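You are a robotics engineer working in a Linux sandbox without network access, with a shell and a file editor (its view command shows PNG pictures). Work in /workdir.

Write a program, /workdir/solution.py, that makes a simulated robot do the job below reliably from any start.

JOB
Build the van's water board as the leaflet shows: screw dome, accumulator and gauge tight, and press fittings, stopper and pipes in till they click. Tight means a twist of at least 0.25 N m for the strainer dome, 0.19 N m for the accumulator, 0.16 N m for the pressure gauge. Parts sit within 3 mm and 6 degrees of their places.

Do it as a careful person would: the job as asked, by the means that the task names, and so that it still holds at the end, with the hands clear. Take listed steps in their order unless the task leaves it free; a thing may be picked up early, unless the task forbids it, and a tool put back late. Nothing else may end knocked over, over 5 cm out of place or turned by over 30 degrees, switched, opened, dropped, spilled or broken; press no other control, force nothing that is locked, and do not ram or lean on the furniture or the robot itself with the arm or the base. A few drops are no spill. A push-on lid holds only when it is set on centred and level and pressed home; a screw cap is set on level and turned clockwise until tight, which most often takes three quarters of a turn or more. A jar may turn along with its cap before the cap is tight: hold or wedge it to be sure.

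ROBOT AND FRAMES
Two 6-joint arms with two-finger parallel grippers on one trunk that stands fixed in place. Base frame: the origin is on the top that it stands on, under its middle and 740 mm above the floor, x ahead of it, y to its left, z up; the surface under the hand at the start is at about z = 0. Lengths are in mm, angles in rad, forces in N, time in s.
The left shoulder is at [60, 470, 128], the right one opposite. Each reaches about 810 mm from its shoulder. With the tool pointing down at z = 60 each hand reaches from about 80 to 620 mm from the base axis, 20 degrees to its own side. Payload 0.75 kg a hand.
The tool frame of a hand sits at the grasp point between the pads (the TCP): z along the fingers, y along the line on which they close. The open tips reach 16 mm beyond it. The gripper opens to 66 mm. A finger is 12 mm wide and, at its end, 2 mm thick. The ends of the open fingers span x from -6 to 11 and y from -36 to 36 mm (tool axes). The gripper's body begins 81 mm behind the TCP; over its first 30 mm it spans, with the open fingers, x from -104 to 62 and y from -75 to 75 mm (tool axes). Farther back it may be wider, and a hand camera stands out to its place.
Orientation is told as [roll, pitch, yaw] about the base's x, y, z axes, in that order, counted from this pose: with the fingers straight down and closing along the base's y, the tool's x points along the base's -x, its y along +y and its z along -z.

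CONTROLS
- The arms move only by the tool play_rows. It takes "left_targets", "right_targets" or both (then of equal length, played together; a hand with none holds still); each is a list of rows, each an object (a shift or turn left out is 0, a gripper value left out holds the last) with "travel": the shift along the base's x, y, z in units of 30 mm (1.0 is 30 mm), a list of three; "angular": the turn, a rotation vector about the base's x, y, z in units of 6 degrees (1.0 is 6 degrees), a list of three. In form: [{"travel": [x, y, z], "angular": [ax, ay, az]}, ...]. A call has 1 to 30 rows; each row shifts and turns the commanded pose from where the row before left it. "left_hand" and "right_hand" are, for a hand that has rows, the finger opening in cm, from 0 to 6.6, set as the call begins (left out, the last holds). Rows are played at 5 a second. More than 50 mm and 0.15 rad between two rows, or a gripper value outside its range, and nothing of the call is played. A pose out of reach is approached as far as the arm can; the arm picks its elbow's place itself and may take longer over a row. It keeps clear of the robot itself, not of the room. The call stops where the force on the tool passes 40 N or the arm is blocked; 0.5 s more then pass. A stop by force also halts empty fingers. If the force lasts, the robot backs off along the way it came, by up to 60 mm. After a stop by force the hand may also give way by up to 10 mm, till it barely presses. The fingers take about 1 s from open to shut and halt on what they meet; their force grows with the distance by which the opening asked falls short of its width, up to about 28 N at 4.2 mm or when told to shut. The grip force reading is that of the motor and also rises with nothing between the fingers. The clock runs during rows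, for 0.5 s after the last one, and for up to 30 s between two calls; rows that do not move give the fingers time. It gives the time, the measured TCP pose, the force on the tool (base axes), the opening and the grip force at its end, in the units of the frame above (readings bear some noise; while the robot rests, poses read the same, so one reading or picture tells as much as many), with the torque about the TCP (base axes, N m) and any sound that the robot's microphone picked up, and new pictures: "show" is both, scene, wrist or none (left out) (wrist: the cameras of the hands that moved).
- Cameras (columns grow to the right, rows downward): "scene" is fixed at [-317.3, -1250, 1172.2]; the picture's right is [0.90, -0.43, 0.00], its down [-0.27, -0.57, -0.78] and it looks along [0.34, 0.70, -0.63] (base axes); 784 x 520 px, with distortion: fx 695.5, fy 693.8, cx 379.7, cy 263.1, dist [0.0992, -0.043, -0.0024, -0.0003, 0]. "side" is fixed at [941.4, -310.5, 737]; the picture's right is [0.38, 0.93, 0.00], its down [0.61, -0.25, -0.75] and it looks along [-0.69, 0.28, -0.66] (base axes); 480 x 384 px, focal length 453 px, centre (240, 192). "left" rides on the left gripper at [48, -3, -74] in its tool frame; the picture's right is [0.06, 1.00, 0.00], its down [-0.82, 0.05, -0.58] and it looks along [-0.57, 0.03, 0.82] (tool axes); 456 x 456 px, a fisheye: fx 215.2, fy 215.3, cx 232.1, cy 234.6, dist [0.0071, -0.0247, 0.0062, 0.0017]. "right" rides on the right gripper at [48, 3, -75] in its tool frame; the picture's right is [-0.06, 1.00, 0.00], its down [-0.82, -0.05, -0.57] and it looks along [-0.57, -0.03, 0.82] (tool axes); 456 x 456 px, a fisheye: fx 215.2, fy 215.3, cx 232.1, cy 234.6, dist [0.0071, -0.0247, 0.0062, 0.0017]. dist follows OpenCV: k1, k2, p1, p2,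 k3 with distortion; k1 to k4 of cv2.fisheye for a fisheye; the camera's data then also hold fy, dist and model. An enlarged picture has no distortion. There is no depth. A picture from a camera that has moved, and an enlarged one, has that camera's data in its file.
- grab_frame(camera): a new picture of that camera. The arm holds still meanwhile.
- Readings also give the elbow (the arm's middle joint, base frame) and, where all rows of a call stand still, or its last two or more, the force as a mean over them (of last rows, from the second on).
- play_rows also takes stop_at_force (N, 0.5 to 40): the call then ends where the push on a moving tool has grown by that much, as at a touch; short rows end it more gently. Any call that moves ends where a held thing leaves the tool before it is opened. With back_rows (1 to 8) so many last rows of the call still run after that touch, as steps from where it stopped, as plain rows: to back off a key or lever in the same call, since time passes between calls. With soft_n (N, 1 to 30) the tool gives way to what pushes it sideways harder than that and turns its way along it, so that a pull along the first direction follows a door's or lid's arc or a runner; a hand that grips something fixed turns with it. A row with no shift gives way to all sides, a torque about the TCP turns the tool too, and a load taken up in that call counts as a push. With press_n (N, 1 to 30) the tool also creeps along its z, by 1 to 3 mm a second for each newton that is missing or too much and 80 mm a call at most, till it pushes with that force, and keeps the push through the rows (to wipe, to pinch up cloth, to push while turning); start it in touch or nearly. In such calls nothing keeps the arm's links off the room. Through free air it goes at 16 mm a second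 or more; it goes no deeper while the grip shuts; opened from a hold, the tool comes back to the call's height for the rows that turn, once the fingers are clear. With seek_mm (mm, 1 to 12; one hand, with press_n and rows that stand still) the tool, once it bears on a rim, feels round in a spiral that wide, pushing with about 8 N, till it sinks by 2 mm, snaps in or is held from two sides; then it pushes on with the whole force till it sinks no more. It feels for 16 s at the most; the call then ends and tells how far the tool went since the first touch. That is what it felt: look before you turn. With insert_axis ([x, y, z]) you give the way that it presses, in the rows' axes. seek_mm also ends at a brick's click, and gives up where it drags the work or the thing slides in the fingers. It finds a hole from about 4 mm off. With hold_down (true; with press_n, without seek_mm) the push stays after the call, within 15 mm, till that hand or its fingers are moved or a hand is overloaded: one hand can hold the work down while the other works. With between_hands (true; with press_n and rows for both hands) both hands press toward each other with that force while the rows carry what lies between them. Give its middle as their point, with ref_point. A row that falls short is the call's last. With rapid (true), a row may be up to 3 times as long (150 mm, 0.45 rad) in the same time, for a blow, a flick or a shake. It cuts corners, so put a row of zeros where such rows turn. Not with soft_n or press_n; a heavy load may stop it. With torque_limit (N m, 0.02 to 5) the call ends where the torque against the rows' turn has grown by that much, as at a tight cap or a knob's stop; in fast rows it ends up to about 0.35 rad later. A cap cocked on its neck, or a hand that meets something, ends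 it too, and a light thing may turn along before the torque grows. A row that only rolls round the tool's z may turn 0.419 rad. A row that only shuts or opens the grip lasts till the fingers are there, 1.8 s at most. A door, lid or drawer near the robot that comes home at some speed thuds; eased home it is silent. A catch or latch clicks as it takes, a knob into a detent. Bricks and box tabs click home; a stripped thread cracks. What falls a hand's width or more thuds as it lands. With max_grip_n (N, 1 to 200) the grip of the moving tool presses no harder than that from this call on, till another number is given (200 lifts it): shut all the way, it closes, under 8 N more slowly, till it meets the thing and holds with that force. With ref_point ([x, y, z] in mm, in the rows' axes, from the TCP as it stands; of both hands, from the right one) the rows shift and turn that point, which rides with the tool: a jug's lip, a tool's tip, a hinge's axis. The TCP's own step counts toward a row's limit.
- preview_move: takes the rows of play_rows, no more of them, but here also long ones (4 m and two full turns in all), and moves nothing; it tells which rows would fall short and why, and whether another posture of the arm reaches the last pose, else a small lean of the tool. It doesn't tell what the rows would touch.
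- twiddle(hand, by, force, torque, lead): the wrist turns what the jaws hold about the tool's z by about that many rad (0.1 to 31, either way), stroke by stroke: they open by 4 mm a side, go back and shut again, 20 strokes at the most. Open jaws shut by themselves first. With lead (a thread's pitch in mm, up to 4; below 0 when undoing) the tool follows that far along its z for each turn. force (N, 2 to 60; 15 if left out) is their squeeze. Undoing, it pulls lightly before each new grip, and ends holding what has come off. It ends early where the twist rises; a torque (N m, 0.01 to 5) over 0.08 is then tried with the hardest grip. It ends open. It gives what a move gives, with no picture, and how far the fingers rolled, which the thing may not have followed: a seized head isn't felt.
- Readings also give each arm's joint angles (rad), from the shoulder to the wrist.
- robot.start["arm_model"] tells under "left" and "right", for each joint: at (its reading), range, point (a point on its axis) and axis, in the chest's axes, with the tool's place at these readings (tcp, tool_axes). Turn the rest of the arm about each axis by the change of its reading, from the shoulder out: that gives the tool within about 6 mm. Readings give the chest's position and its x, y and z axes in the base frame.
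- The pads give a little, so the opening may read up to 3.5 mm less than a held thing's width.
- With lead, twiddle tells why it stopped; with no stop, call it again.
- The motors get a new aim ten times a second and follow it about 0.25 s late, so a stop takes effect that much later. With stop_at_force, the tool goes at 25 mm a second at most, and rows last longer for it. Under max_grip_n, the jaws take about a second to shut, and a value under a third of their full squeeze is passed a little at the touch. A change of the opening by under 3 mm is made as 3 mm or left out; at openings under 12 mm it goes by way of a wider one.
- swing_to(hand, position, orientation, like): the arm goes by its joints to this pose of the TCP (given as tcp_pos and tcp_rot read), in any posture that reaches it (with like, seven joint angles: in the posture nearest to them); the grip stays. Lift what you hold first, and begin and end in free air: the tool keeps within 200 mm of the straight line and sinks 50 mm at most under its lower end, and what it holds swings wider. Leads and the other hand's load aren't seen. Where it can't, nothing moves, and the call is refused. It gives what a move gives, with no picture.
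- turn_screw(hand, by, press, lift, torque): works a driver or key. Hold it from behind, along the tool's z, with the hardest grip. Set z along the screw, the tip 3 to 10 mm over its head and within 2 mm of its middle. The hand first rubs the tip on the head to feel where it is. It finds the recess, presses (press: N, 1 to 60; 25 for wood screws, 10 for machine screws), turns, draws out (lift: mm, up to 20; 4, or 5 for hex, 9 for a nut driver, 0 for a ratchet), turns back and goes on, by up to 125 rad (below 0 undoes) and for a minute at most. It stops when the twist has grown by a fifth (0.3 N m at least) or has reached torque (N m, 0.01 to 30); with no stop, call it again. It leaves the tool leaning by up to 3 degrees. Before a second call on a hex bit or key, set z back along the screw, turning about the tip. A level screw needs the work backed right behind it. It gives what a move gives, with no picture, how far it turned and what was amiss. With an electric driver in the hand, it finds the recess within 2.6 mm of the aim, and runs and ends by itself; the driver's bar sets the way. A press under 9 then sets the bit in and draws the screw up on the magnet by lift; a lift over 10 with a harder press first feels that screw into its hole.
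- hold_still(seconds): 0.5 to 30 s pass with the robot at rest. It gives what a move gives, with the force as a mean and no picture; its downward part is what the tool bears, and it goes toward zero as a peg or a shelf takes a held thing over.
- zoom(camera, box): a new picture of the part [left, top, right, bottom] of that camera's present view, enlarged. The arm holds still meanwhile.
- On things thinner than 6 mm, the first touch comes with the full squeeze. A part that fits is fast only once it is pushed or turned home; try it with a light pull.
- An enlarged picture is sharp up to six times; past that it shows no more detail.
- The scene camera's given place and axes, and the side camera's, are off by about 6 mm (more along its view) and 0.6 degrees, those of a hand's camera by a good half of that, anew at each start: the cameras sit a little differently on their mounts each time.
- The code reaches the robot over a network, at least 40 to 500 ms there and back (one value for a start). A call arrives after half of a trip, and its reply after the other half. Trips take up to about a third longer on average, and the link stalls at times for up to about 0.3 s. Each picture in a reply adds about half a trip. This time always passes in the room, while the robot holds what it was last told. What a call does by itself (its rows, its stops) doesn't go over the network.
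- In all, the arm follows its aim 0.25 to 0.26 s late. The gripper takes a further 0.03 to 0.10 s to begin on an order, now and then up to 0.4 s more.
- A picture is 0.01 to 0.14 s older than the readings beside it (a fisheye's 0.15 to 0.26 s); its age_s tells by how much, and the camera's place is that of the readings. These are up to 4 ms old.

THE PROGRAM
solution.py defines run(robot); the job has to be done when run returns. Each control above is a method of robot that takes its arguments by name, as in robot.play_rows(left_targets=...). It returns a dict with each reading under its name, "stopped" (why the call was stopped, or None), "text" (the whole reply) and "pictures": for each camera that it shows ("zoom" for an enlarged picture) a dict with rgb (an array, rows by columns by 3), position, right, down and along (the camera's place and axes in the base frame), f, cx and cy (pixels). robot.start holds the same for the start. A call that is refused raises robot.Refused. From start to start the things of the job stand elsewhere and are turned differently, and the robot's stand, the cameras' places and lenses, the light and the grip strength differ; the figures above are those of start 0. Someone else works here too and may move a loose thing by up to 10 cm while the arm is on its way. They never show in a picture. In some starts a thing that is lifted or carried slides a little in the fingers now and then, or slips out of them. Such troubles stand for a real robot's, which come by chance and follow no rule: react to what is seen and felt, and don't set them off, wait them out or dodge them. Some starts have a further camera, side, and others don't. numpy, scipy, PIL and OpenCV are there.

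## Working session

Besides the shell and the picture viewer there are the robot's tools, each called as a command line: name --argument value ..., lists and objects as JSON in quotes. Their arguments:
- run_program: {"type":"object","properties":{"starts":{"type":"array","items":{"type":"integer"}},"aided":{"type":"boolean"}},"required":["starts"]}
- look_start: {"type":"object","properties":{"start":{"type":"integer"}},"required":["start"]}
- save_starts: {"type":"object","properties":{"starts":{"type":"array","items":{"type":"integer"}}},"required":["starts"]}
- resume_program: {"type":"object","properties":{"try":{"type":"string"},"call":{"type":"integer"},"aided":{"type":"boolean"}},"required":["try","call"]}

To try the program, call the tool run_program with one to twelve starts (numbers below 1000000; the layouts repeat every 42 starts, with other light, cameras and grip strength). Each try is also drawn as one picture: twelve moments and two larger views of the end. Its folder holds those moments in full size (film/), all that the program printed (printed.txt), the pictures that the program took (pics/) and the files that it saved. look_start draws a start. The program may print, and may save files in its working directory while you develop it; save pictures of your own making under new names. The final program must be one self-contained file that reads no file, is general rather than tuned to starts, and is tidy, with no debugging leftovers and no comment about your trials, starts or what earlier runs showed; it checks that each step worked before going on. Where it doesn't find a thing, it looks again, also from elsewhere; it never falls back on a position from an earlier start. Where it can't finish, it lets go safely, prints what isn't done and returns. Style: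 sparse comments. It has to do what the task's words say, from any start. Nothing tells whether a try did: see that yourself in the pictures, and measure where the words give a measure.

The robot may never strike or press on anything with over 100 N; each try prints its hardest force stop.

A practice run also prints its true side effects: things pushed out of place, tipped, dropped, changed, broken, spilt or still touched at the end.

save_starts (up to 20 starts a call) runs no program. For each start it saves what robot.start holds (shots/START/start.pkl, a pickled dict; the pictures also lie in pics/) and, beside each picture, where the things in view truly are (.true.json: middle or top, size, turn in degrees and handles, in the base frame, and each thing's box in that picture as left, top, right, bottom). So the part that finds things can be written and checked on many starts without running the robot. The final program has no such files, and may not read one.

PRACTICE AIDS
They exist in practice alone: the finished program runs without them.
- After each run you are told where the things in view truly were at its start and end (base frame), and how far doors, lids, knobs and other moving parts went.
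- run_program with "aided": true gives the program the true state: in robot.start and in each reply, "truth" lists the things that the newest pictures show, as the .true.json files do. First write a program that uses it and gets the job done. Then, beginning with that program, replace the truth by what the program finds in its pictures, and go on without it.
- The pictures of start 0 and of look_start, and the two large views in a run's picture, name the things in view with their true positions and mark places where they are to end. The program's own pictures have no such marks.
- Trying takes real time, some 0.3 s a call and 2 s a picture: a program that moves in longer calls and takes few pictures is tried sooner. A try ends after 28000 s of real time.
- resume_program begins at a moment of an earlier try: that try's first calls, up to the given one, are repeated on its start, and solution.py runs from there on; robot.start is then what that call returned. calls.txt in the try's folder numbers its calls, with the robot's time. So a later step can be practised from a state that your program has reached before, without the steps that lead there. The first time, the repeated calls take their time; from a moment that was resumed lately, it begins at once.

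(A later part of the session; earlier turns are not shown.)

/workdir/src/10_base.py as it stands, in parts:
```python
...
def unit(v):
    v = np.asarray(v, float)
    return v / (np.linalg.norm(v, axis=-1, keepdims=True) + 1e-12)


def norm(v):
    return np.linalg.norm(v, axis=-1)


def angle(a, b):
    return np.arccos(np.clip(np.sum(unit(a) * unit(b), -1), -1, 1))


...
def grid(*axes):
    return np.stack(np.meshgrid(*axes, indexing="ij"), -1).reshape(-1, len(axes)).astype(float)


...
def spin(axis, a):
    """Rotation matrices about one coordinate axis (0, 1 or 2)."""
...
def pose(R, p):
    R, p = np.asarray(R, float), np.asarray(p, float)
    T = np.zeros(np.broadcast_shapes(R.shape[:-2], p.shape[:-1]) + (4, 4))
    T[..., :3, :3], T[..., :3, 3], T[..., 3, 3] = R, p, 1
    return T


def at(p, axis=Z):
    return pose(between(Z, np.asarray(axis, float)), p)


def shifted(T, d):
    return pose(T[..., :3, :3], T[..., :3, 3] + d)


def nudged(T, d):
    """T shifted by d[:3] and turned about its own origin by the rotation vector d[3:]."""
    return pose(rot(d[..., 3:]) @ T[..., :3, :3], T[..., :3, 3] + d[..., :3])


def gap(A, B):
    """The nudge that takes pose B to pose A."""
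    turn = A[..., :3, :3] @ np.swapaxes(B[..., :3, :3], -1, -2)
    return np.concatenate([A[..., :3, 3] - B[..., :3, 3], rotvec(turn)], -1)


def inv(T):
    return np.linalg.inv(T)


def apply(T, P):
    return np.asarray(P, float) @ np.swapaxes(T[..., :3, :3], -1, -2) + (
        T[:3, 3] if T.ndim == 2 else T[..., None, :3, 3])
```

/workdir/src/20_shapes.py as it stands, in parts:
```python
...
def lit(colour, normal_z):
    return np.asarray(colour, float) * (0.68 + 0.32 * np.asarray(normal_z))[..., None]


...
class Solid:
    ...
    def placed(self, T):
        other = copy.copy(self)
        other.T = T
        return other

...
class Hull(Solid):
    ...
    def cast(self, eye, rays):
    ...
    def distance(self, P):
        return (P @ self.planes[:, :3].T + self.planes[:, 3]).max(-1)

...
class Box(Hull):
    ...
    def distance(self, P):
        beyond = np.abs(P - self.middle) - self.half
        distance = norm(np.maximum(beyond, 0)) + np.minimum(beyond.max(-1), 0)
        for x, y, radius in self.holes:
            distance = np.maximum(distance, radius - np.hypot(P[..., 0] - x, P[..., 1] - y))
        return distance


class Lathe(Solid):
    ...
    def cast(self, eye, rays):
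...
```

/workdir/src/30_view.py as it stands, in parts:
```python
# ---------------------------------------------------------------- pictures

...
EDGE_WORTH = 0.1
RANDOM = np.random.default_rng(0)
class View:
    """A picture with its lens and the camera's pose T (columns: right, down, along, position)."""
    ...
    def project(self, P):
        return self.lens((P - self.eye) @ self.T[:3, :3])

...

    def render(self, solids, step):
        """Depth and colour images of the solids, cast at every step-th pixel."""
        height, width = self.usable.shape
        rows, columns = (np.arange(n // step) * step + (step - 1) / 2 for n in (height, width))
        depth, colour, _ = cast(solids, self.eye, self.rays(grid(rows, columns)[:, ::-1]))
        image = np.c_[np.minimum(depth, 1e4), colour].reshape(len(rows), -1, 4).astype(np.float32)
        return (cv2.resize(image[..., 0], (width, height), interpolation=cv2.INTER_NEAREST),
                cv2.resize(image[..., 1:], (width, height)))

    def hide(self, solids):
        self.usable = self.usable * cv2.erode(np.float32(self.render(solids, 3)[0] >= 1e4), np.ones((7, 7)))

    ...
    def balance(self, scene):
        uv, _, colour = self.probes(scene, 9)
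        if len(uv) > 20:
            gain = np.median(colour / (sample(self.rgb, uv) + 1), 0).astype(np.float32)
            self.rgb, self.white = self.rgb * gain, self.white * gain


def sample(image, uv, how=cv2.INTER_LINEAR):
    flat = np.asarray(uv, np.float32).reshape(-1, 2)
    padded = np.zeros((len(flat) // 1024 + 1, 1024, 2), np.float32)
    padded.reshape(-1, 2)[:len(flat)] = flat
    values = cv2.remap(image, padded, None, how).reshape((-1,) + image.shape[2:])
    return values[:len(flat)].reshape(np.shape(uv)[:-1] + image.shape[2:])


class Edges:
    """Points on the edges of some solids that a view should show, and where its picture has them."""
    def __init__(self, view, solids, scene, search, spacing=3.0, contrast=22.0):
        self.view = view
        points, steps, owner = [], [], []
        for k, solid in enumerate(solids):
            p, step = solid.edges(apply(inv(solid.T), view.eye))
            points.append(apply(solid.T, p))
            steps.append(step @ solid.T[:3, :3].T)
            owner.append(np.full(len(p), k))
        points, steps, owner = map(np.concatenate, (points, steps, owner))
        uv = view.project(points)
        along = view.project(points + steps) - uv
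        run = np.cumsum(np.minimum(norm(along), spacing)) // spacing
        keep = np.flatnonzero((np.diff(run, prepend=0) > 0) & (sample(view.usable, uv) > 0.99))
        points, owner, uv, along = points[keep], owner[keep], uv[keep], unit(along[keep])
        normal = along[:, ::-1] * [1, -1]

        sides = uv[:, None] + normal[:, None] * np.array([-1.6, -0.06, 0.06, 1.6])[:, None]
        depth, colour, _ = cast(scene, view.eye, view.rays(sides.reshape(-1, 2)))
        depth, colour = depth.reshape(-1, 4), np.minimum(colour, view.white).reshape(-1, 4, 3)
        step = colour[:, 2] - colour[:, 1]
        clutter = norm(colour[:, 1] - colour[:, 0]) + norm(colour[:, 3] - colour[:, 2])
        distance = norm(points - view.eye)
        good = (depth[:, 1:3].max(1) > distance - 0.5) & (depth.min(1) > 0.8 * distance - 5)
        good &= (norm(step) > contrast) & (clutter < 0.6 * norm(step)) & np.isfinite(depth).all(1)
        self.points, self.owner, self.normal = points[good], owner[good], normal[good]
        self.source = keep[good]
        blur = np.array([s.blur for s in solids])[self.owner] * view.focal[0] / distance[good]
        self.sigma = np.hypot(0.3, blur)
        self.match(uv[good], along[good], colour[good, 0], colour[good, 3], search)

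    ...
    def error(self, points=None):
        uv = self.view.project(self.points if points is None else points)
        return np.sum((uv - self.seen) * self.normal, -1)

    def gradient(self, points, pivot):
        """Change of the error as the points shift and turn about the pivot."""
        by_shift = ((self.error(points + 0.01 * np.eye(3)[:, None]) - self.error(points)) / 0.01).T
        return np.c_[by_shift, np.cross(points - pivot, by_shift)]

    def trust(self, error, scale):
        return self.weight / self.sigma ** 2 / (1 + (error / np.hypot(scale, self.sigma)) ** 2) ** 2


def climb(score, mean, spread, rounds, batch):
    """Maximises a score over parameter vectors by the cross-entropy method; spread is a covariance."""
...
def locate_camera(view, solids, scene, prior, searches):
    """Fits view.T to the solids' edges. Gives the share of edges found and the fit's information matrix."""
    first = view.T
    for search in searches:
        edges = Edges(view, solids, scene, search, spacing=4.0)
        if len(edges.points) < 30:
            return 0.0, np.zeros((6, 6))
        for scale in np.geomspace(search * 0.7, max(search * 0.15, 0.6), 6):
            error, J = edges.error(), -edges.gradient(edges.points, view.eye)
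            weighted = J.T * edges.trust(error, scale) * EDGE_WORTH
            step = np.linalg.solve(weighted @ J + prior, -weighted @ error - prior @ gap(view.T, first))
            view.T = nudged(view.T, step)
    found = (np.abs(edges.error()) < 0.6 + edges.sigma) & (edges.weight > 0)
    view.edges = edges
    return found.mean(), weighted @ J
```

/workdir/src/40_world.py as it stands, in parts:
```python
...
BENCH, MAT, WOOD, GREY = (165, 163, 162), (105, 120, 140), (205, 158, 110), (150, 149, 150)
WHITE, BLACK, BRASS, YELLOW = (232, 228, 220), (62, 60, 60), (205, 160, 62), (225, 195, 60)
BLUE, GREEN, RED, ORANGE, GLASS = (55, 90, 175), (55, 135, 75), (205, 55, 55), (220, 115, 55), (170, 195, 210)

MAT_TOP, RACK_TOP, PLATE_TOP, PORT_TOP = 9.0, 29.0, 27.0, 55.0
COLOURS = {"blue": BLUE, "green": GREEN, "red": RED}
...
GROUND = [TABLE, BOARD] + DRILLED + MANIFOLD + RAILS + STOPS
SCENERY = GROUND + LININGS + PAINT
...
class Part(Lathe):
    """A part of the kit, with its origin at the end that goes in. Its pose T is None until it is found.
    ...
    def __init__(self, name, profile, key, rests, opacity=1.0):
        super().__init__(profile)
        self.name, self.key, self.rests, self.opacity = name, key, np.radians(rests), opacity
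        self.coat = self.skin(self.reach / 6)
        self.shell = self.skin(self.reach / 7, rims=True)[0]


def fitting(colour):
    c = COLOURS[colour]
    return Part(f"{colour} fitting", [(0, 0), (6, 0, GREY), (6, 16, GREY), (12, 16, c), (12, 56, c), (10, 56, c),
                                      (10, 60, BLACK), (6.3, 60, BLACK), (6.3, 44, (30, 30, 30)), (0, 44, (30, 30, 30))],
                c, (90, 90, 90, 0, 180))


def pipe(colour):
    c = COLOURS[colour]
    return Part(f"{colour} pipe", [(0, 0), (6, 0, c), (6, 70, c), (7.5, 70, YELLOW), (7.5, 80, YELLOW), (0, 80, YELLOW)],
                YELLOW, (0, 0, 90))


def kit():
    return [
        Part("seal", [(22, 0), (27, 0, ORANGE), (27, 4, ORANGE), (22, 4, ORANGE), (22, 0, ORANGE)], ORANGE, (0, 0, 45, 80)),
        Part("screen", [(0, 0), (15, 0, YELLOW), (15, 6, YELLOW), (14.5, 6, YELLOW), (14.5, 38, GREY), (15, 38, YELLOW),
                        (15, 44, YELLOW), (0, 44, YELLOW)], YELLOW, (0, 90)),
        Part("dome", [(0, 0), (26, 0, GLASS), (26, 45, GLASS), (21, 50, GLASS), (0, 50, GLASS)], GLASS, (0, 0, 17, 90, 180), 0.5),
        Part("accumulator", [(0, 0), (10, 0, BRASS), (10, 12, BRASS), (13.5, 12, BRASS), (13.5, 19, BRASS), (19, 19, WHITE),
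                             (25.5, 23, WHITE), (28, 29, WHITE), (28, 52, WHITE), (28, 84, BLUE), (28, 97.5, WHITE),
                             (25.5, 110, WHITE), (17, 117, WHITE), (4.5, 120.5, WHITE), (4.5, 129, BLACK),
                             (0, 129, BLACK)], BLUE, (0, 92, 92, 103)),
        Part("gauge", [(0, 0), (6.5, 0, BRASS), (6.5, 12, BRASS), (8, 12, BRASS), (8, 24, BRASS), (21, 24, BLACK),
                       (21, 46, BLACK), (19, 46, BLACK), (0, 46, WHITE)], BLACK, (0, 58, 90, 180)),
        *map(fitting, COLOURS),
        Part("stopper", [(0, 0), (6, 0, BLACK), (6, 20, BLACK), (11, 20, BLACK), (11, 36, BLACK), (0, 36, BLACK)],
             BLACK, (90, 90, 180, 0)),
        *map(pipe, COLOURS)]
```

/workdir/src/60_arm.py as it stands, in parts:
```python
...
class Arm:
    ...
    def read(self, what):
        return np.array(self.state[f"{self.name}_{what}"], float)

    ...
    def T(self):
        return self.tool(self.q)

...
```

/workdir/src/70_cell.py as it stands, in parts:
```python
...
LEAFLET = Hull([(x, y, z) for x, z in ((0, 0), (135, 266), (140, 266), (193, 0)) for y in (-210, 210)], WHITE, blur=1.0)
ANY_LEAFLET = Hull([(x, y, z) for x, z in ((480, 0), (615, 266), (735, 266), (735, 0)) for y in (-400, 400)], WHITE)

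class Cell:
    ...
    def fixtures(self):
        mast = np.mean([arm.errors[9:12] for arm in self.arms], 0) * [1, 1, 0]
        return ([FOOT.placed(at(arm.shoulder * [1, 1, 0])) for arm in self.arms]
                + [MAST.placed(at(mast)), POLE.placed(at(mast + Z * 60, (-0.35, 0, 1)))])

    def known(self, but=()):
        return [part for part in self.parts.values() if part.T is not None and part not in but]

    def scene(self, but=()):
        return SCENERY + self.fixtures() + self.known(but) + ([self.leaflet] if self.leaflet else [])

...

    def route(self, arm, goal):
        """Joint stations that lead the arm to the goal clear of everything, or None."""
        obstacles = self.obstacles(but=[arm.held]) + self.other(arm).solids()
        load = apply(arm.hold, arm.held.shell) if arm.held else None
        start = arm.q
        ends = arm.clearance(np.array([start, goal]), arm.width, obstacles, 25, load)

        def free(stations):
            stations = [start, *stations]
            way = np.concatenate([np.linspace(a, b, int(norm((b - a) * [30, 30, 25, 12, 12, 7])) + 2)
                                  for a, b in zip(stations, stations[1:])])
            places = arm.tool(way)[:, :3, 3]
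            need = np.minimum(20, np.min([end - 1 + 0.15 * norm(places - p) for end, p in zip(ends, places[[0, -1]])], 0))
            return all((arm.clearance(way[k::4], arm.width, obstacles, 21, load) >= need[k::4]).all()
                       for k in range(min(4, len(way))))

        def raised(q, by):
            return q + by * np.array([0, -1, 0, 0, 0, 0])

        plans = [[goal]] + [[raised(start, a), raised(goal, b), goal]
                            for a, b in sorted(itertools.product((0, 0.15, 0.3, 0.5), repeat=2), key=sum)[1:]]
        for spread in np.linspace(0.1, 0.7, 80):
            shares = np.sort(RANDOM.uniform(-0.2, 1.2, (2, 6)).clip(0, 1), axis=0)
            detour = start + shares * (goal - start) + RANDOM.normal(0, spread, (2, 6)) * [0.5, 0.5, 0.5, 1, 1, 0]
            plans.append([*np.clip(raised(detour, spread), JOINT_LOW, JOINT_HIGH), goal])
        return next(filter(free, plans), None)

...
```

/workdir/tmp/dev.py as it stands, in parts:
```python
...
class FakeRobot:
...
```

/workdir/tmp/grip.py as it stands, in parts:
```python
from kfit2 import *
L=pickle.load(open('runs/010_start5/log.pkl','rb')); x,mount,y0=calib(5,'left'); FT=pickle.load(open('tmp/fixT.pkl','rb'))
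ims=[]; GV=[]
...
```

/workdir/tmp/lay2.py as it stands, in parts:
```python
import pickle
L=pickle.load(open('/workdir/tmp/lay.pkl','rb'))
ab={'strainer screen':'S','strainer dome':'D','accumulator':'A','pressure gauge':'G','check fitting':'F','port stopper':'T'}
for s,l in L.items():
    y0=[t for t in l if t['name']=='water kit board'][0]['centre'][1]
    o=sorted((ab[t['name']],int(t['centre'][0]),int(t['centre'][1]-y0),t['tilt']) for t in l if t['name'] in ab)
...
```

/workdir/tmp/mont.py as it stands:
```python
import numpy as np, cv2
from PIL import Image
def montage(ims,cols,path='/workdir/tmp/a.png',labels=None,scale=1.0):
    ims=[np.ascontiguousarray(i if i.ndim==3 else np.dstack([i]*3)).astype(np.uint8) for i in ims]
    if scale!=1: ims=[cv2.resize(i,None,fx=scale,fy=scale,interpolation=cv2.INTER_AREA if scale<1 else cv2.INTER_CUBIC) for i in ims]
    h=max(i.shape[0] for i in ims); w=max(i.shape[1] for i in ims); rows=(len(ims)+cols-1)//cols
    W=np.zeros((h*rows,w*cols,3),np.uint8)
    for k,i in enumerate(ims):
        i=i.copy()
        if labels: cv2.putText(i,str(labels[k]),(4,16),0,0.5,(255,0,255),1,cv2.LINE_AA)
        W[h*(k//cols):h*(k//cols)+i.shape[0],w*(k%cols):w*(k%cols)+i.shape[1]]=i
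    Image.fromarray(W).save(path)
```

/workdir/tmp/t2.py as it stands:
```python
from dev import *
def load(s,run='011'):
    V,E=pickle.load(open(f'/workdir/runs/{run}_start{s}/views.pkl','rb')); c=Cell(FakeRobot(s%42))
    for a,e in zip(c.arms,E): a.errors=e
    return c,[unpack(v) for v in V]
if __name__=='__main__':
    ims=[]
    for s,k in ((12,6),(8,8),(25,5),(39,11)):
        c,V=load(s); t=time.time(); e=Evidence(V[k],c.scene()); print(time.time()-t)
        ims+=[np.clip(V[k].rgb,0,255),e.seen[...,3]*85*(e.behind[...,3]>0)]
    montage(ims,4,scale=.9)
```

View /workdir/tmp/a.png

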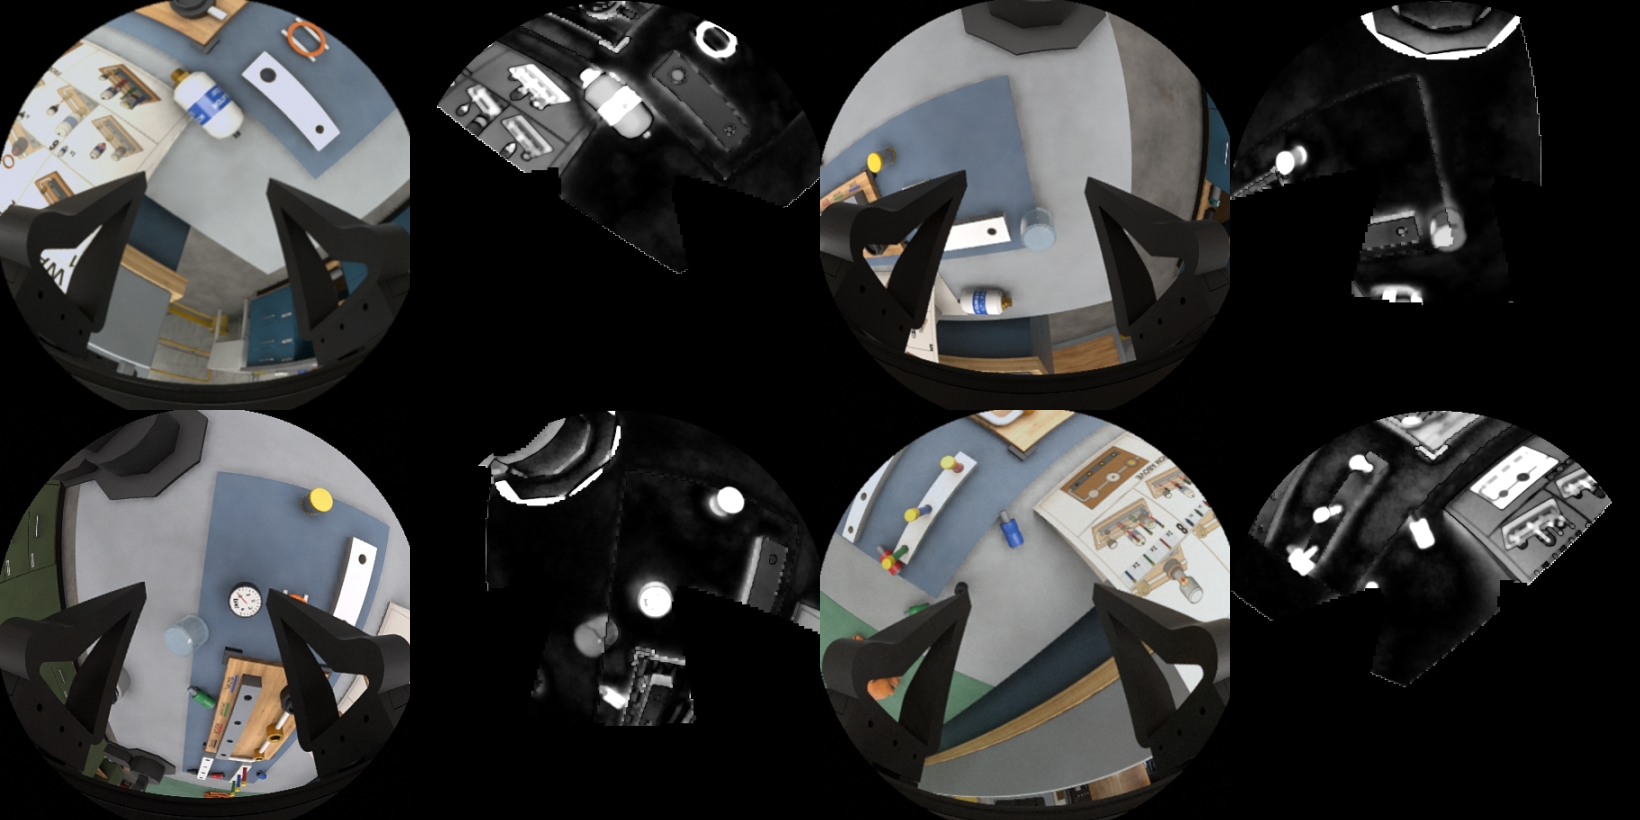

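```bash
cd /workdir && python - <<'E'
p='src/30_view.py'; s=open(p).read()
a=s.index("    def render("); b=s.index("    def hide(")
s=s[:a]+'''    def render(self, solids, step):
        """Images of the solids' depth, colour and index, cast at every step-th pixel."""
        height, width = self.usable.shape
        rows, columns = (np.arange(n // step) * step + (step - 1) / 2 for n in (height, width))
        depth, colour, owner = cast(solids, self.eye, self.rays(grid(rows, columns)[:, ::-1]))
        image = np.c_[np.minimum(depth, 1e4), owner, colour].reshape(len(rows), -1, 5).astype(np.float32)
        sharp = cv2.resize(image[..., :2], (width, height), interpolation=cv2.INTER_NEAREST)
        return sharp[..., 0], cv2.resize(image[..., 2:], (width, height)), sharp[..., 1].astype(int)

'''+s[b:]
s=s.replace("    view.edges = edges\n","")
s=s.replace("        self.source = keep[good]\n","")
open(p,'w').write(s)
E
cat > src/50_find.py <<'E'
# ---------------------------------------------------------------- finding things

def survey_heights():
    eye = np.array([330, 0, 2e4])
    rays = unit(grid(np.arange(0, 720, 2), np.arange(-600, 600, 2), [0]) - eye)
    heights = eye[2] + rays[:, 2] * np.minimum(cast(GROUND, eye, rays)[0], -eye[2] / rays[:, 2])
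    return cv2.erode(np.float32(heights).reshape(360, 600), np.ones((3, 3)))


HEIGHTS = survey_heights()


def ground(P):
    return sample(HEIGHTS, (P[..., 1::-1] + [600, 0]) / 2, cv2.INTER_NEAREST)


def posed(part, middle, heading, tilt):
    R = spin(2, heading) @ spin(1, tilt)
    return pose(R, middle - R @ part.middle)


def dropped(part, T):
    shell = apply(T, part.shell)
    return shifted(T, Z * (ground(shell) - shell[..., 2]).max(-1)[..., None])


def tone(rgb):
    return np.log(np.asarray(rgb, np.float32) + 25)


def split(tones):
    light = tones @ np.full(3, 1 / 3, np.float32)
    return light, np.sqrt((tones - light[..., None]) ** 2 @ np.ones(3, np.float32))


class Evidence:
    """A view compared with the known scene: what is odd in it may be explained by a further thing.
    Veils are solids whose looks are not known."""

    def __init__(self, view, scene, veils):
        self.view = view
        depth, colour, owner = view.render(scene + veils, 2)
        valid = view.usable * cv2.erode(np.float32((owner >= 0) & (owner < len(scene))), np.ones((5, 5)))
        seen = tone(cv2.GaussianBlur(view.rgb, (0, 0), 0.8))
        difference = seen - tone(np.minimum(colour, view.white))
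        light, hue = split(difference)
        weight = (valid * np.exp(-(hue / 0.08) ** 2 - (light / 0.25) ** 2))[..., None]
        sums = cv2.GaussianBlur(cv2.resize(np.dstack([weight * difference, weight]), None, fx=0.125, fy=0.125,
                                           interpolation=cv2.INTER_AREA), (0, 0), 6)
        lighting = cv2.resize(sums[..., :3] / (sums[..., 3:] + 0.02), valid.shape[::-1])
        difference -= lighting
        for k in np.flatnonzero(np.bincount(owner[valid > 0]) > 1500):
            difference[owner == k] -= np.median(difference[(owner == k) & (valid > 0)][::5], 0).clip(-0.2, 0.2)
        light, hue = split(difference)
        odd = np.log1p((light / np.where(light > 0, 0.09, 0.25)) ** 2 + (hue / (0.05 + 0.1 * split(tone(colour))[1])) ** 2)
        odd = cv2.morphologyEx(np.float32(np.minimum(odd, 3)), cv2.MORPH_OPEN, np.ones((3, 3)))
        self.seen = np.dstack([seen - lighting, odd])
        self.behind = np.dstack([colour, depth * valid])

    def support(self, points, colours, opacity=1.0):
        """How much better these colours fit the picture at these points than the backdrop does, and where they show."""
        uv = self.view.project(points)
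        seen, behind = sample(self.seen, uv), sample(self.behind, uv, cv2.INTER_NEAREST)
        shown = behind[..., 3] > norm(points - self.view.eye) - 3
        model = tone(np.minimum(behind[..., :3] + opacity * (colours - behind[..., :3]), self.view.white))
        light, hue = split(seen[..., :3] - model)
        wrong = np.log1p((light / 0.3 / opacity) ** 2 + (hue / (0.08 + 0.3 * split(model)[1]) / opacity) ** 2)
        return shown * (seen[..., 3] - 0.5 - np.minimum(wrong, 3) * (0.3 + 0.7 * seen[..., 3] / 3)), shown

    def weigh(self, thing, poses):
        """The support for a thing at each of these poses and the area that shows of it, in pixels."""
        points, normals, colours, areas = thing.coat
        points, normals = apply(poses, points), normals @ np.swapaxes(poses[:, :3, :3], 1, 2)
        sight = self.view.eye - points
        which, spot = np.nonzero(np.einsum("nki,nki->nk", sight, normals) > 0)
        points, normals, sight = points[which, spot], normals[which, spot], sight[which, spot]
        pixels = areas[spot] * (sight * normals).sum(1) * self.view.focal[0] ** 2 / np.maximum(norm(sight), 50) ** 3
        return np.array([np.bincount(which, pixels * value, len(poses))
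                         for value in self.support(points, lit(colours[spot], normals[:, 2]), thing.opacity)])


def weigh(thing, poses, evidence):
    return sum((e.weigh(thing, poses) for e in evidence), np.zeros((2, len(poses))))


def likely_places(part, evidence, count):
    """Places where the part's key colour shows in the views."""
    xs, ys = np.arange(20, 700, 5), np.arange(-590, 590, 5)
    floor = grid(xs, ys, [0])
    floor[:, 2] = np.minimum(ground(floor), RACK_TOP)
    heat = -np.inf
    for height in part.key_heights:
        support, shown = np.sum([e.support(floor + Z * height, lit(part.key, 0.7), part.opacity) for e in evidence], 0)
        level = np.float32(support / (shown + 1)).reshape(len(xs), -1)
        heat = np.maximum(heat, cv2.GaussianBlur(np.maximum(level, 0), (0, 0), part.radius / 8).ravel())
    places = []
    while len(places) < count and heat.max() > 0.02:
        places.append(floor[heat.argmax()])
        heat[norm(floor - places[-1]) < 1.5 * part.radius + 15] = 0
    return places


def search_near(part, place, evidence, spread):
    """The pose near a place at which the part explains the views best."""
    def from_numbers(v):
        return posed(part, v[..., :3], v[..., 3], v[..., 4])

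    def score(v):
        poses = from_numbers(v)
        sunk = np.maximum(dropped(part, poses)[:, 2, 3] - poses[:, 2, 3] - 2, 0)
        return weigh(part, poses, evidence)[0] / (1 + (sunk / 10) ** 2)

    probe = dropped(part, posed(part, place, np.zeros(1), np.ones(1)))
    evidence = sorted(evidence, key=lambda e: -e.weigh(part, probe)[1, 0])[:4]
    n = 500
    tries = np.c_[place + RANDOM.normal(0, spread, (n, 3)), RANDOM.uniform(0, 2 * np.pi, n), RANDOM.choice(part.rests, n)]
    tries[:, :3] = apply(dropped(part, from_numbers(tries)), part.middle[None])[:, 0]
    tries = tries[np.argsort(-score(tries))]
    found = []
    for _ in range(3):
        found.append(climb(score, tries[0], np.diag([4, 4, 2, 0.25, 0.12]) ** 2, 6, 70))
        axes = from_numbers(tries)[:, :3, 2]
        tries = tries[np.argsort(angle(axes, axes[0]) < 0.9, kind="stable")]
    return from_numbers(found[score(np.array(found)).argmax()])


def refine(thing, views, scene, spread, searches=(4, 2, 2)):
    """Fits thing.T to its edges in the views; spread is the covariance of its present pose.
    Gives the share of edges found and the new covariance."""
    first, prior = thing.T, inv(spread)
    for search in searches:
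        start = thing.T
        edges = [Edges(view, [thing], scene + [thing], search, spacing=2.0, contrast=22 * thing.opacity) for view in views]
        for scale in np.geomspace(search * 0.7, max(search * 0.15, 0.6), 5):
            moved = [apply(thing.T @ inv(start), e.points) for e in edges]
            errors = [e.error(points) for e, points in zip(edges, moved)]
            J = np.concatenate([e.gradient(points, thing.T[:3, 3]) for e, points in zip(edges, moved)])
            weighted = J.T * np.concatenate([e.trust(error, scale) for e, error in zip(edges, errors)]) * EDGE_WORTH
            doubt = inv(weighted @ J + prior)
            thing.T = nudged(thing.T, -doubt @ (weighted @ np.concatenate(errors) + prior @ gap(thing.T, first)))
    found = np.concatenate([(np.abs(error) < 0.8 + e.sigma) & (e.weight > 0) for e, error in zip(edges, errors)])
    return found.sum() / (len(found) + 5), doubt


def looseness(thing, shift, turn, pivot=None):
    """The covariance of a thing's pose if it may shift, and turn about a pivot, by these amounts."""
    lever = np.eye(6)
    lever[:3, 3:] = np.cross(np.eye(3), thing.T[:3, 3] - (thing.centre if pivot is None else pivot)).T
    return lever @ np.diag(np.r_[np.ones(3) * shift, np.ones(3) * turn] ** 2) @ lever.T


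E
python - <<'E'
p='/workdir/src/40_world.py'; s=open(p).read()
s=s.replace('''        self.coat = self.skin(self.reach / 6)
''','''        self.key_heights = {0.8 * min(self.radius, self.length), min(self.length, 55)}
        skin = self.skin(self.reach / 6)
        outer = self.distance(skin[0] + skin[1] * 100) > 95
        self.coat = [values[outer] for values in skin]
''')
open(p,'w').write(s)
p='/workdir/src/70_cell.py'; s=open(p).read()
s=s.replace('''ANY_LEAFLET =''','''LEAFLET.coat = [values[LEAFLET.skin(14)[1][:, 0] < -0.5] for values in LEAFLET.skin(14)]
ANY_LEAFLET =''')
s=s.replace('''    def route(self''','''    def evidence(self, views, but=()):
        veils = self.fixtures() + self.known(but) + ([self.leaflet] if self.leaflet else [])
        return [Evidence(view, SCENERY, veils) for view in views]

    def find_leaflet(self, views):
        def from_numbers(v):
            return pose(spin(2, v[..., 2]), v * [1, 1, 0])

        evidence = self.evidence(views)
        leaflet = LEAFLET.placed(from_numbers(climb(lambda v: weigh(LEAFLET, from_numbers(v), evidence)[0],
                                                    [505, 0, 0], np.diag([20, 90, 0.04]) ** 2, 8, 56)))
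        share, _ = refine(leaflet, views, self.scene(), looseness(leaflet, [9, 9, 1], [0.002, 0.002, 0.04]), (8, 4, 3))
        print("leaflet", share)
        if share > 0.2:
            self.leaflet = leaflet

    def find(self, part, views, places=None):
        """Looks for the part in the views, near the places or anywhere. Tells whether it was found."""
        evidence = self.evidence(views, but=[part])
        poses = np.array([search_near(part, place, evidence, 0.2 * part.reach)
                          for place in places or likely_places(part, evidence, 5 if part.key == YELLOW else 3)])
        part.T = None
        if len(poses):
            scores = weigh(part, poses, evidence)
            part.T = poses[scores[0].argmax()]
            share, _ = refine(part, views, self.scene(but=[part]), looseness(part, 4, 0.15))
            support, area = weigh(part, part.T[None], evidence)[:, 0]
            part.debug = share, support / (area + 50), area, np.sort(scores[0] / (scores[1] + 50))[::-1]
        return part.T is not None

    def route(self''')
open(p,'w').write(s)
E
cat > tmp/t3.py <<'E'
from t2 import *
LAY=pickle.load(open('tmp/lay.pkl','rb'))
NAME={'seal':'dome seal','screen':'strainer screen','dome':'strainer dome','accumulator':'accumulator','gauge':'pressure gauge','fitting':'check fitting','stopper':'port stopper','pipe':'pipe tail'}
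def truth(s,part):
    l=LAY[s%42]; y0=[t for t in l if t['name']=='water kit board'][0]['centre'][1]
    t=min((t for t in l if t['name']==NAME[part.name.split()[-1]]),key=lambda t:norm(t['centre']-Y*y0-part.centre))
    return t['centre']-Y*y0,t['tilt']
if __name__=='__main__':
  for s in map(int,sys.argv[1:]):
    c,V=load(s); t=time.time(); c.find_leaflet(V)
    l=LAY[s%42]; y0=[t for t in l if t['name']=='water kit board'][0]['centre'][1]
    print(s,apply(c.leaflet.T,[96.5,0,133])+Y*y0-[t for t in l if 'leaflet' in t['name']][0]['centre'],round(time.time()-t,1))
    for n in ['accumulator','seal','screen','blue pipe','green pipe','red pipe','gauge','blue fitting','green fitting','red fitting','stopper','dome']:
        p=c.parts[n]; t=time.time()
        if not c.find(p,V): print('  ',n,'none'); continue
        m,tilt=truth(s,p)
        print('  %-14s'%n,(p.centre-m).round(1),tilt,round(np.degrees(angle(p.axis,Z))-tilt,1),np.array(p.debug[:3]),p.debug[3],round(time.time()-t,1))
    pickle.dump(({n:p.T for n,p in c.parts.items()},c.leaflet.T),open(f'tmp/det{s}.pkl','wb'))
E
python tmp/t3.py 8 > tmp/o1 & python tmp/t3.py 39; wait; cat tmp/o1
```

```text
leaflet 0.9127155172413793
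39 [ 0.92 -0.81  4.26] 2.4
  accumulator    [-0.7  6.3 -3. ] 103 -29.9 [    0.54     1.4  10056.03] [ 1.3  -0.22 -0.32] 2.0
  seal           [-0.   0.4 -0.2] 0 0.9 [   0.87    1.53 1497.01] [1.56 0.23 0.21] 1.9
  screen         [-0.1 -0.6  0. ] 0 1.7 [   0.92    1.12 3789.8 ] [ 1.13  0.35  0.19 -0.38 -0.85] 3.0
  blue pipe      [-0.2  0.  -1.2] 0 0.4 [   0.89    0.74 1814.28] [0.76 0.35 0.31 0.26 0.24] 2.0
  green pipe     [  78.  -101.2  -47.3] 0 83.6 [   0.27    0.57 1650.28] [ 0.6   0.54  0.3   0.   -0.22] 2.0
  red pipe       [-14.3 -43.7 -25.6] 0 90.3 [   0.4     0.51 2706.66] [1.15 0.62 0.62 0.46 0.11] 2.1
  gauge          [ 0.6 -0.1  0.4] 60 -1.4 [   0.8     1.19 1864.18] [1.24 0.67 0.07] 2.0
  blue fitting   [ 9.9 -5.  -0.2] 93 -6.5 [   0.62    1.49 1565.16] [ 1.51  1.34 -0.03] 2.1
  green fitting  [ 8.8 10.9  0.4] 90 0.3 [  0.58   1.17 471.34] [1.18 1.15 0.13] 2.2
  red fitting    [ 1.5 -0.1  0.5] 90 -0.6 [  0.82   1.65 821.45] [1.35 1.18 0.15] 2.1
  stopper        [-0.1  1.  -5.8] 180 -166.4 [   0.47    1.08 1095.48] [0.96 0.81 0.54] 2.2
  dome           [ 0.1  0.7 -3.9] 0 178.7 [   0.6     0.38 8446.66] [ 0.39  0.39 -0.88] 2.6
leaflet 0.869884575026233
8 [ 0.94 -0.3   4.21] 2.4
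  accumulator    [ 0.1 -1.2 -1.3] 92 -3.2 [   0.64    1.16 4362.62] [1.23 1.23 0.08] 2.1
  seal           [7.9 1.1 0.5] 94 -17.8 [   0.4     1.15 1078.47] [0.97 0.49 0.45] 1.9
  screen         [ 0.1  0.3 -0.9] 0 0.5 [   0.79    1.52 3612.73] [ 1.53  0.44  0.12 -0.02 -0.77] 3.0
  blue pipe      [-0.4  0.6 -1.5] 0 0.9 [   0.82    1.26 1733.42] [1.26 0.93 0.6  0.25 0.  ] 2.1
  green pipe     [-0.2  0.1 -1.3] 0 0.3 [   0.91    1.37 1758.36] [ 1.4   0.59  0.18  0.   -0.83] 2.1
  red pipe       [-0.   0.3 -0.7] 0 0.4 [   0.9     1.42 1219.89] [ 1.45  0.73  0.09 -0.01 -0.28] 2.2
  gauge          [ 0.1 -0.1  0. ] 55 0.6 [   0.75    1.28 1359.72] [1.34 0.64 0.63] 2.2
  blue fitting   [-0.1 -1.2 -0.7] 90 2.0 [   0.77    1.68 2150.97] [1.7  1.69 0.42] 2.1
  green fitting  [-9.2  7.3  0.1] 90 2.3 [   0.62    1.57 2427.2 ] [1.59 1.58 0.16] 2.2
  red fitting    [-2.7 14.4  1.5] 90 4.3 [   0.66    1.62 2216.37] [1.62 1.6  0.34] 2.1
  stopper        [ 0.3  1.2 -1.2] 90 -0.6 [   0.88    1.34 1281.15] [1.32 0.3  0.24] 2.2
  dome           [ 0.3  0.6 -3.1] 0 3.5 [   0.61    0.41 7161.96] [ 0.43  0.39 -0.89] 2.6
```

```bash
cd /workdir && cat > tmp/t4.py <<'E'
from dev import *
ims=[];lab=[]
for s in (38,39):
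    t,L=pickle.load(open(f'/workdir/runs/006_start{s}/log.pkl','rb'))
    for n,r,p in L:
        if n.startswith('side') and any(k in n for k in('fitting','stopper','strainer','gauge')):
            ims.append(p['rgb'][42:342,90:390]); lab.append(n[5:])
montage(ims,5,labels=lab)
E
python tmp/t4.py
```

```text
(no output)
```

View /workdir/tmp/a.png

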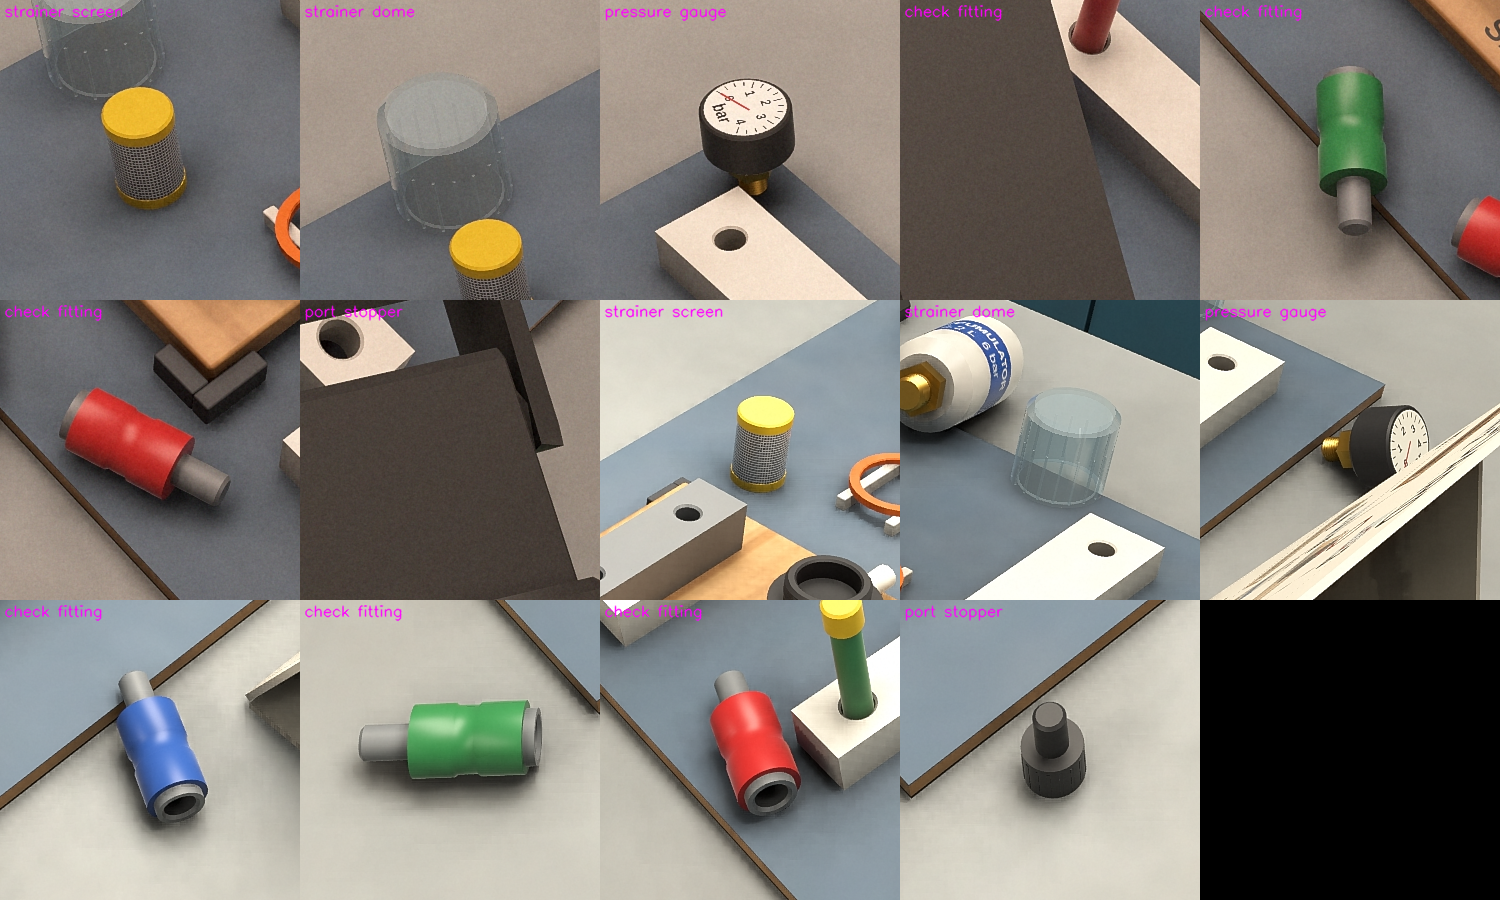

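```bash
cd /workdir && python - <<'E'
p='/workdir/src/40_world.py'; s=open(p).read()
a=s.index("def fitting("); 
s=s[:a]+'''def fitting(colour):
    c = COLOURS[colour]
    return Part(f"{colour} fitting", [(0, 0), (5, 0, STEM), (6, 1, STEM), (6, 17, STEM), (12, 17, c), (12, 32, c), (11.2, 36.5, c), (12, 41, c), (12, 56, c), (10, 56, c),
                                      (10, 60, STEM), (7.3, 60, STEM), (6.3, 59, STEM), (6.3, 44, DARK), (0, 44, DARK)],
                c, (90, 90, 90, 0, 180))


def pipe(colour):
    c = COLOURS[colour]
    return Part(f"{colour} pipe", [(0, 0), (6, 0, c), (6, 70, c), (7.5, 70, YELLOW), (7.5, 80, YELLOW), (0, 80, YELLOW)],
                YELLOW, (0, 0, 90))


def kit():
    return [
        Part("seal", [(22, 0), (27, 0, ORANGE), (27, 4, ORANGE), (22, 4, ORANGE), (22, 0, ORANGE)], ORANGE, (0, 0, 45, 80)),
        Part("screen", [(0, 0), (15, 0, YELLOW), (15, 6, YELLOW), (14.5, 6, YELLOW), (14.5, 38, GREY), (15, 38, YELLOW),
                        (15, 44, YELLOW), (0, 44, YELLOW)], YELLOW, (0, 90)),
        Part("dome", [(0, 0), (26, 0, GLASS), (26, 47, GLASS), (21, 50, GLASS), (0, 50, GLASS)], GLASS, (0, 0, 17, 90, 180), 0.5),
        Part("accumulator", [(0, 0), (10, 0, BRASS), (10, 12, BRASS), (13.5, 12, BRASS), (13.5, 19, BRASS), (19, 19, WHITE),
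                             (25.5, 23, WHITE), (28, 29, WHITE), (28, 52, WHITE), (28, 84, BLUE), (28, 97.5, WHITE),
                             (25.5, 110, WHITE), (17, 117, WHITE), (4.5, 120.5, WHITE), (4.5, 129, BLACK),
                             (0, 129, BLACK)], BLUE, (0, 92, 92, 103)),
        Part("gauge", [(0, 0), (6.5, 0, BRASS), (6.5, 12, BRASS), (8, 12, BRASS), (8, 24, BRASS), (21, 24, BLACK),
                       (21, 46, BLACK), (19, 46, BLACK), (0, 46, WHITE)], BLACK, (0, 58, 90, 180)),
        *map(fitting, COLOURS),
        Part("stopper", [(0, 0), (5, 0, BLACK), (6, 1, BLACK), (6, 18, BLACK), (11, 18, BLACK), (11, 36, BLACK), (0, 36, BLACK)],
             BLACK, (90, 90, 180, 0)),
        *map(pipe, COLOURS)]


'''
s=s.replace("MAT_TOP, RACK_TOP, PLATE_TOP, PORT_TOP =","STEM, DARK = (150, 149, 150), (30, 30, 30)\n\nMAT_TOP, RACK_TOP, PLATE_TOP, PORT_TOP =")
open(p,'w').write(s)
E
cat > tmp/t5.py <<'E'
from t3 import *
FT=pickle.load(open('tmp/fixT.pkl','rb'))
def zooms(s):
    t,L=pickle.load(open(f'/workdir/runs/006_start{s}/log.pkl','rb')); st=FakeRobot(s).start; out=[]
    for n,r,p in L:
        cam=n.split()[0]; v0=View(st['pictures'][cam]); v=View(p); v.T=FT[s,cam]@inv(v0.T)@v.T
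        v0.T=FT[s,cam]; v0.balance(SCENERY); v.rgb=np.float32(v.rgb*v0.white/255); v.white=v0.white
        if 'all' not in n: out.append(v)
    return out
def rect(v,p,k=6):
    u=unit(np.cross(p.axis,v.eye-p.centre)); w=p.radius+6
    a=np.arange(-w,w,1/k); z=np.arange(p.length+10,-10,-1/k)
    im=np.uint8(np.clip(sample(v.rgb,v.project(p.T[:3,3]+a[None,:,None]*u+z[:,None,None]*p.axis))/255,0,1)**.7*255)
    e=Edges(v,[p],SCENERY+[p],2,spacing=4,contrast=3); n=np.cross(u,p.axis); d=e.points-v.eye
    Q=v.eye+d*(((p.T[:3,3]-v.eye)@n)/(d@n))[:,None]-p.T[:3,3]
    for x,y in zip((Q@u+w)*k,(p.length+10-Q@p.axis)*k): cv2.circle(im,(int(x*16),int(y*16)),12,(255,0,255),-1,cv2.LINE_AA,4)
    return im
if __name__=='__main__':
  ims=[]; OUT=[]
  for s,names in ((39,['green fitting','blue fitting','stopper','gauge','screen','dome','green pipe']),(38,['red fitting','gauge','dome'])):
    c,V=load(s); c.find_leaflet(V); ZV=zooms(s)
    for n in names:
        p=c.parts[n]; c.find(p,V,[np.array([380,-370,29.])] if 'pipe' in n else None); m,tilt=truth(s,p)
        if n in('stopper','dome'): ax=Z*np.cos(np.radians(tilt))
        elif 'fitt' in n and norm(m-p.centre)>6: ax=-p.axis
        else: ax=p.axis
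        p.T=at(m-ax*p.middle[2],ax)
        vs=sorted(ZV,key=lambda v:angle(v.T[:3,2],m-v.eye)+(v.usable.shape[1]>500))[:1]
        sh,_=refine(p,V,c.scene([p]),looseness(p,1,.05)); sh2,_=refine(p,vs,c.scene([p]),looseness(p,.7,.02),(10,6,4))
        print(n,sh,sh2,p.centre-m); ims.append(rect(vs[0],p)); OUT.append((s,n,p.T))
  W=np.zeros((1100,1500,3),np.uint8); x=y=0
  for im in ims:
    if x+im.shape[1]>1500: x=0;y+=490
    W[y:y+im.shape[0],x:x+im.shape[1]]=im; x+=im.shape[1]
  montage([W],1)
E
python tmp/t5.py
```

```text
leaflet 0.9127155172413793
green fitting 0.8141025641025641 0.0 [-0.47  0.12 -0.09]
blue fitting 0.7983539094650206 0.0 [-0.32  0.2   0.09]
stopper 0.905511811023622 0.0 [-0.    0.61  0.57]
gauge 0.21844660194174756 0.0 [ 0.11 -0.39 -0.03]
screen 0.9214285714285714 0.907608695652174 [-0.03 -0.26 -0.44]
dome 0.7057291666666666 0.5 [ 0.65 -1.35 -2.07]
green pipe 0.902834008097166 0.0 [-0.13  0.01 -1.16]
leaflet 0.8950892857142857
red fitting 0.9035812672176309 0.0 [ 0.03 -0.15  0.25]
gauge 0.835820895522388 0.0 [ 0.36 -0.03  0.21]
dome 0.7146974063400576 0.0 [ 0.09 -1.49 -1.81]
```

View /workdir/tmp/a.png

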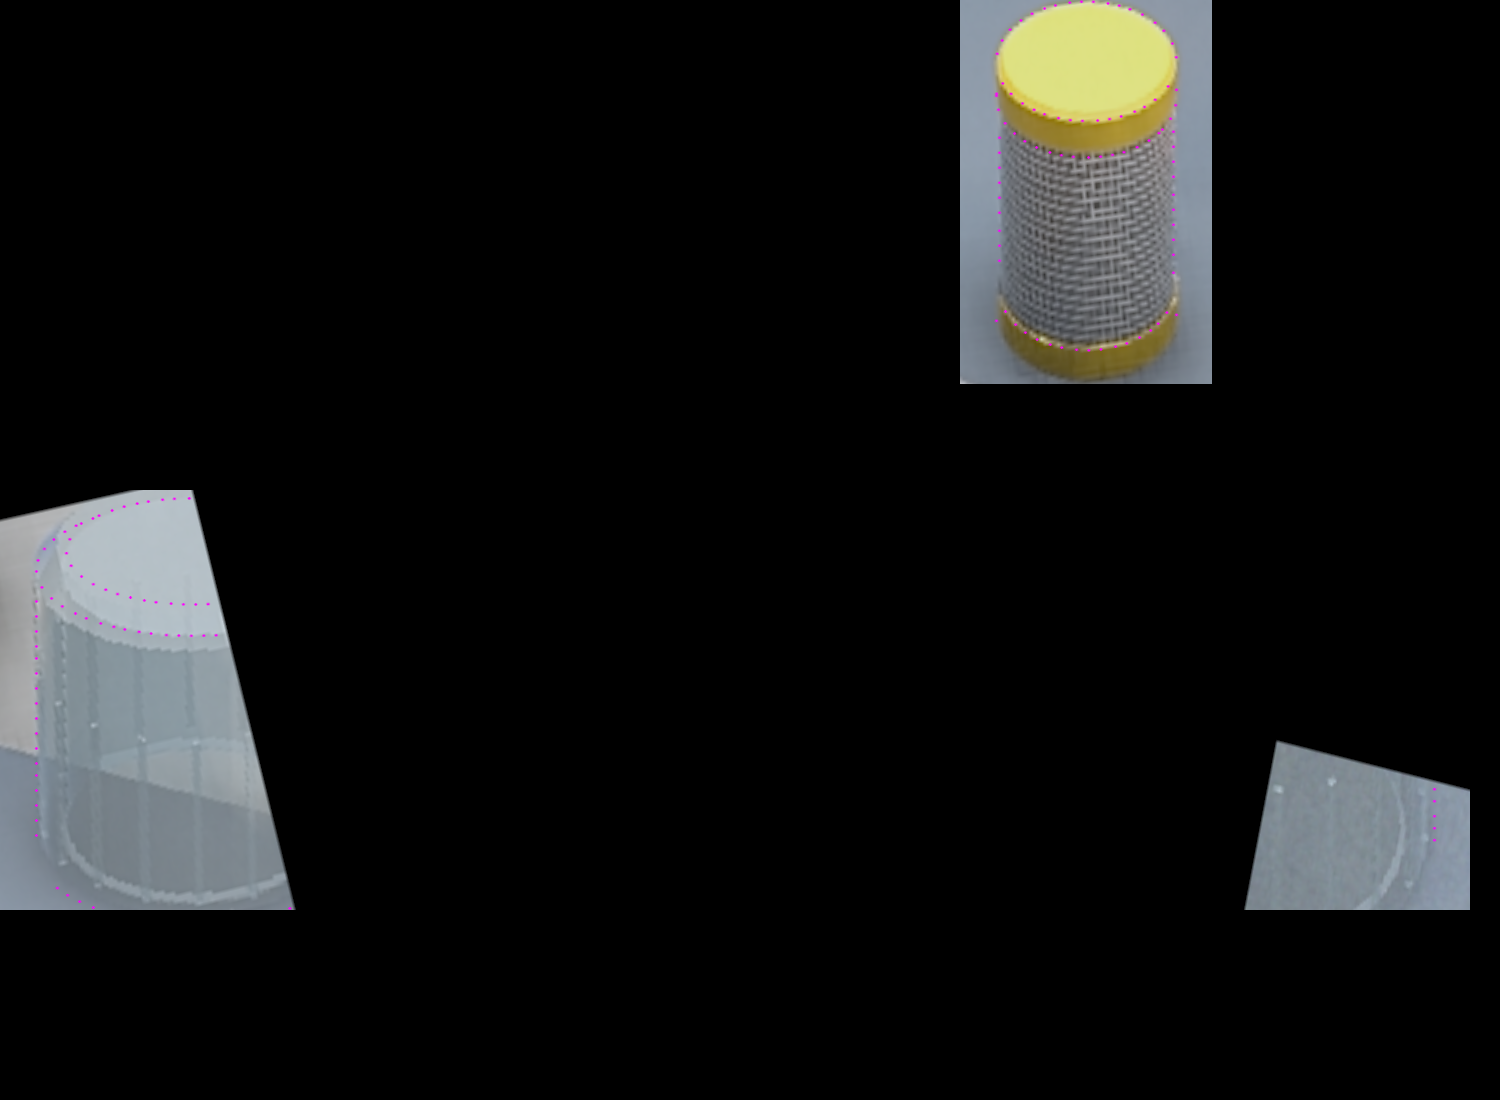

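```bash
cd /workdir && sed -i 's/key=lambda v:angle(v.T\[:3,2\],m-v.eye)+(v.usable.shape\[1\]>500))/key=lambda v:norm(v.project(m)-[240,192])+1e4*(v.usable.shape[1]>500))/; s/for s,names in .*/for s,names in ((39,["green fitting","blue fitting","stopper","dome","green pipe"]),(38,["red fitting","gauge","dome","seal"])):/' tmp/t5.py && python tmp/t5.py
```

```text
leaflet 0.9127155172413793
green fitting 0.8141025641025641 0.5648414985590778 [-0.29 -0.06 -0.82]
blue fitting 0.7983539094650206 0.6577540106951871 [-0.18  0.46 -0.19]
stopper 0.905511811023622 0.9352226720647774 [0.39 0.48 0.1 ]
dome 0.7057291666666666 0.6009389671361502 [ 0.68 -1.37 -1.99]
green pipe 0.9032258064516129 0.7602339181286549 [-0.09  0.07 -1.3 ]
leaflet 0.8939732142857143
red fitting 0.907608695652174 0.5365079365079365 [-0.04 -0.09 -0.15]
gauge 0.835820895522388 0.5578034682080925 [ 0.1   0.06 -0.33]
dome 0.7146974063400576 0.7277777777777777 [-0.32 -0.48 -0.93]
seal 0.8365019011406845 0.8760869565217392 [ 0.13  0.22 -0.25]
```

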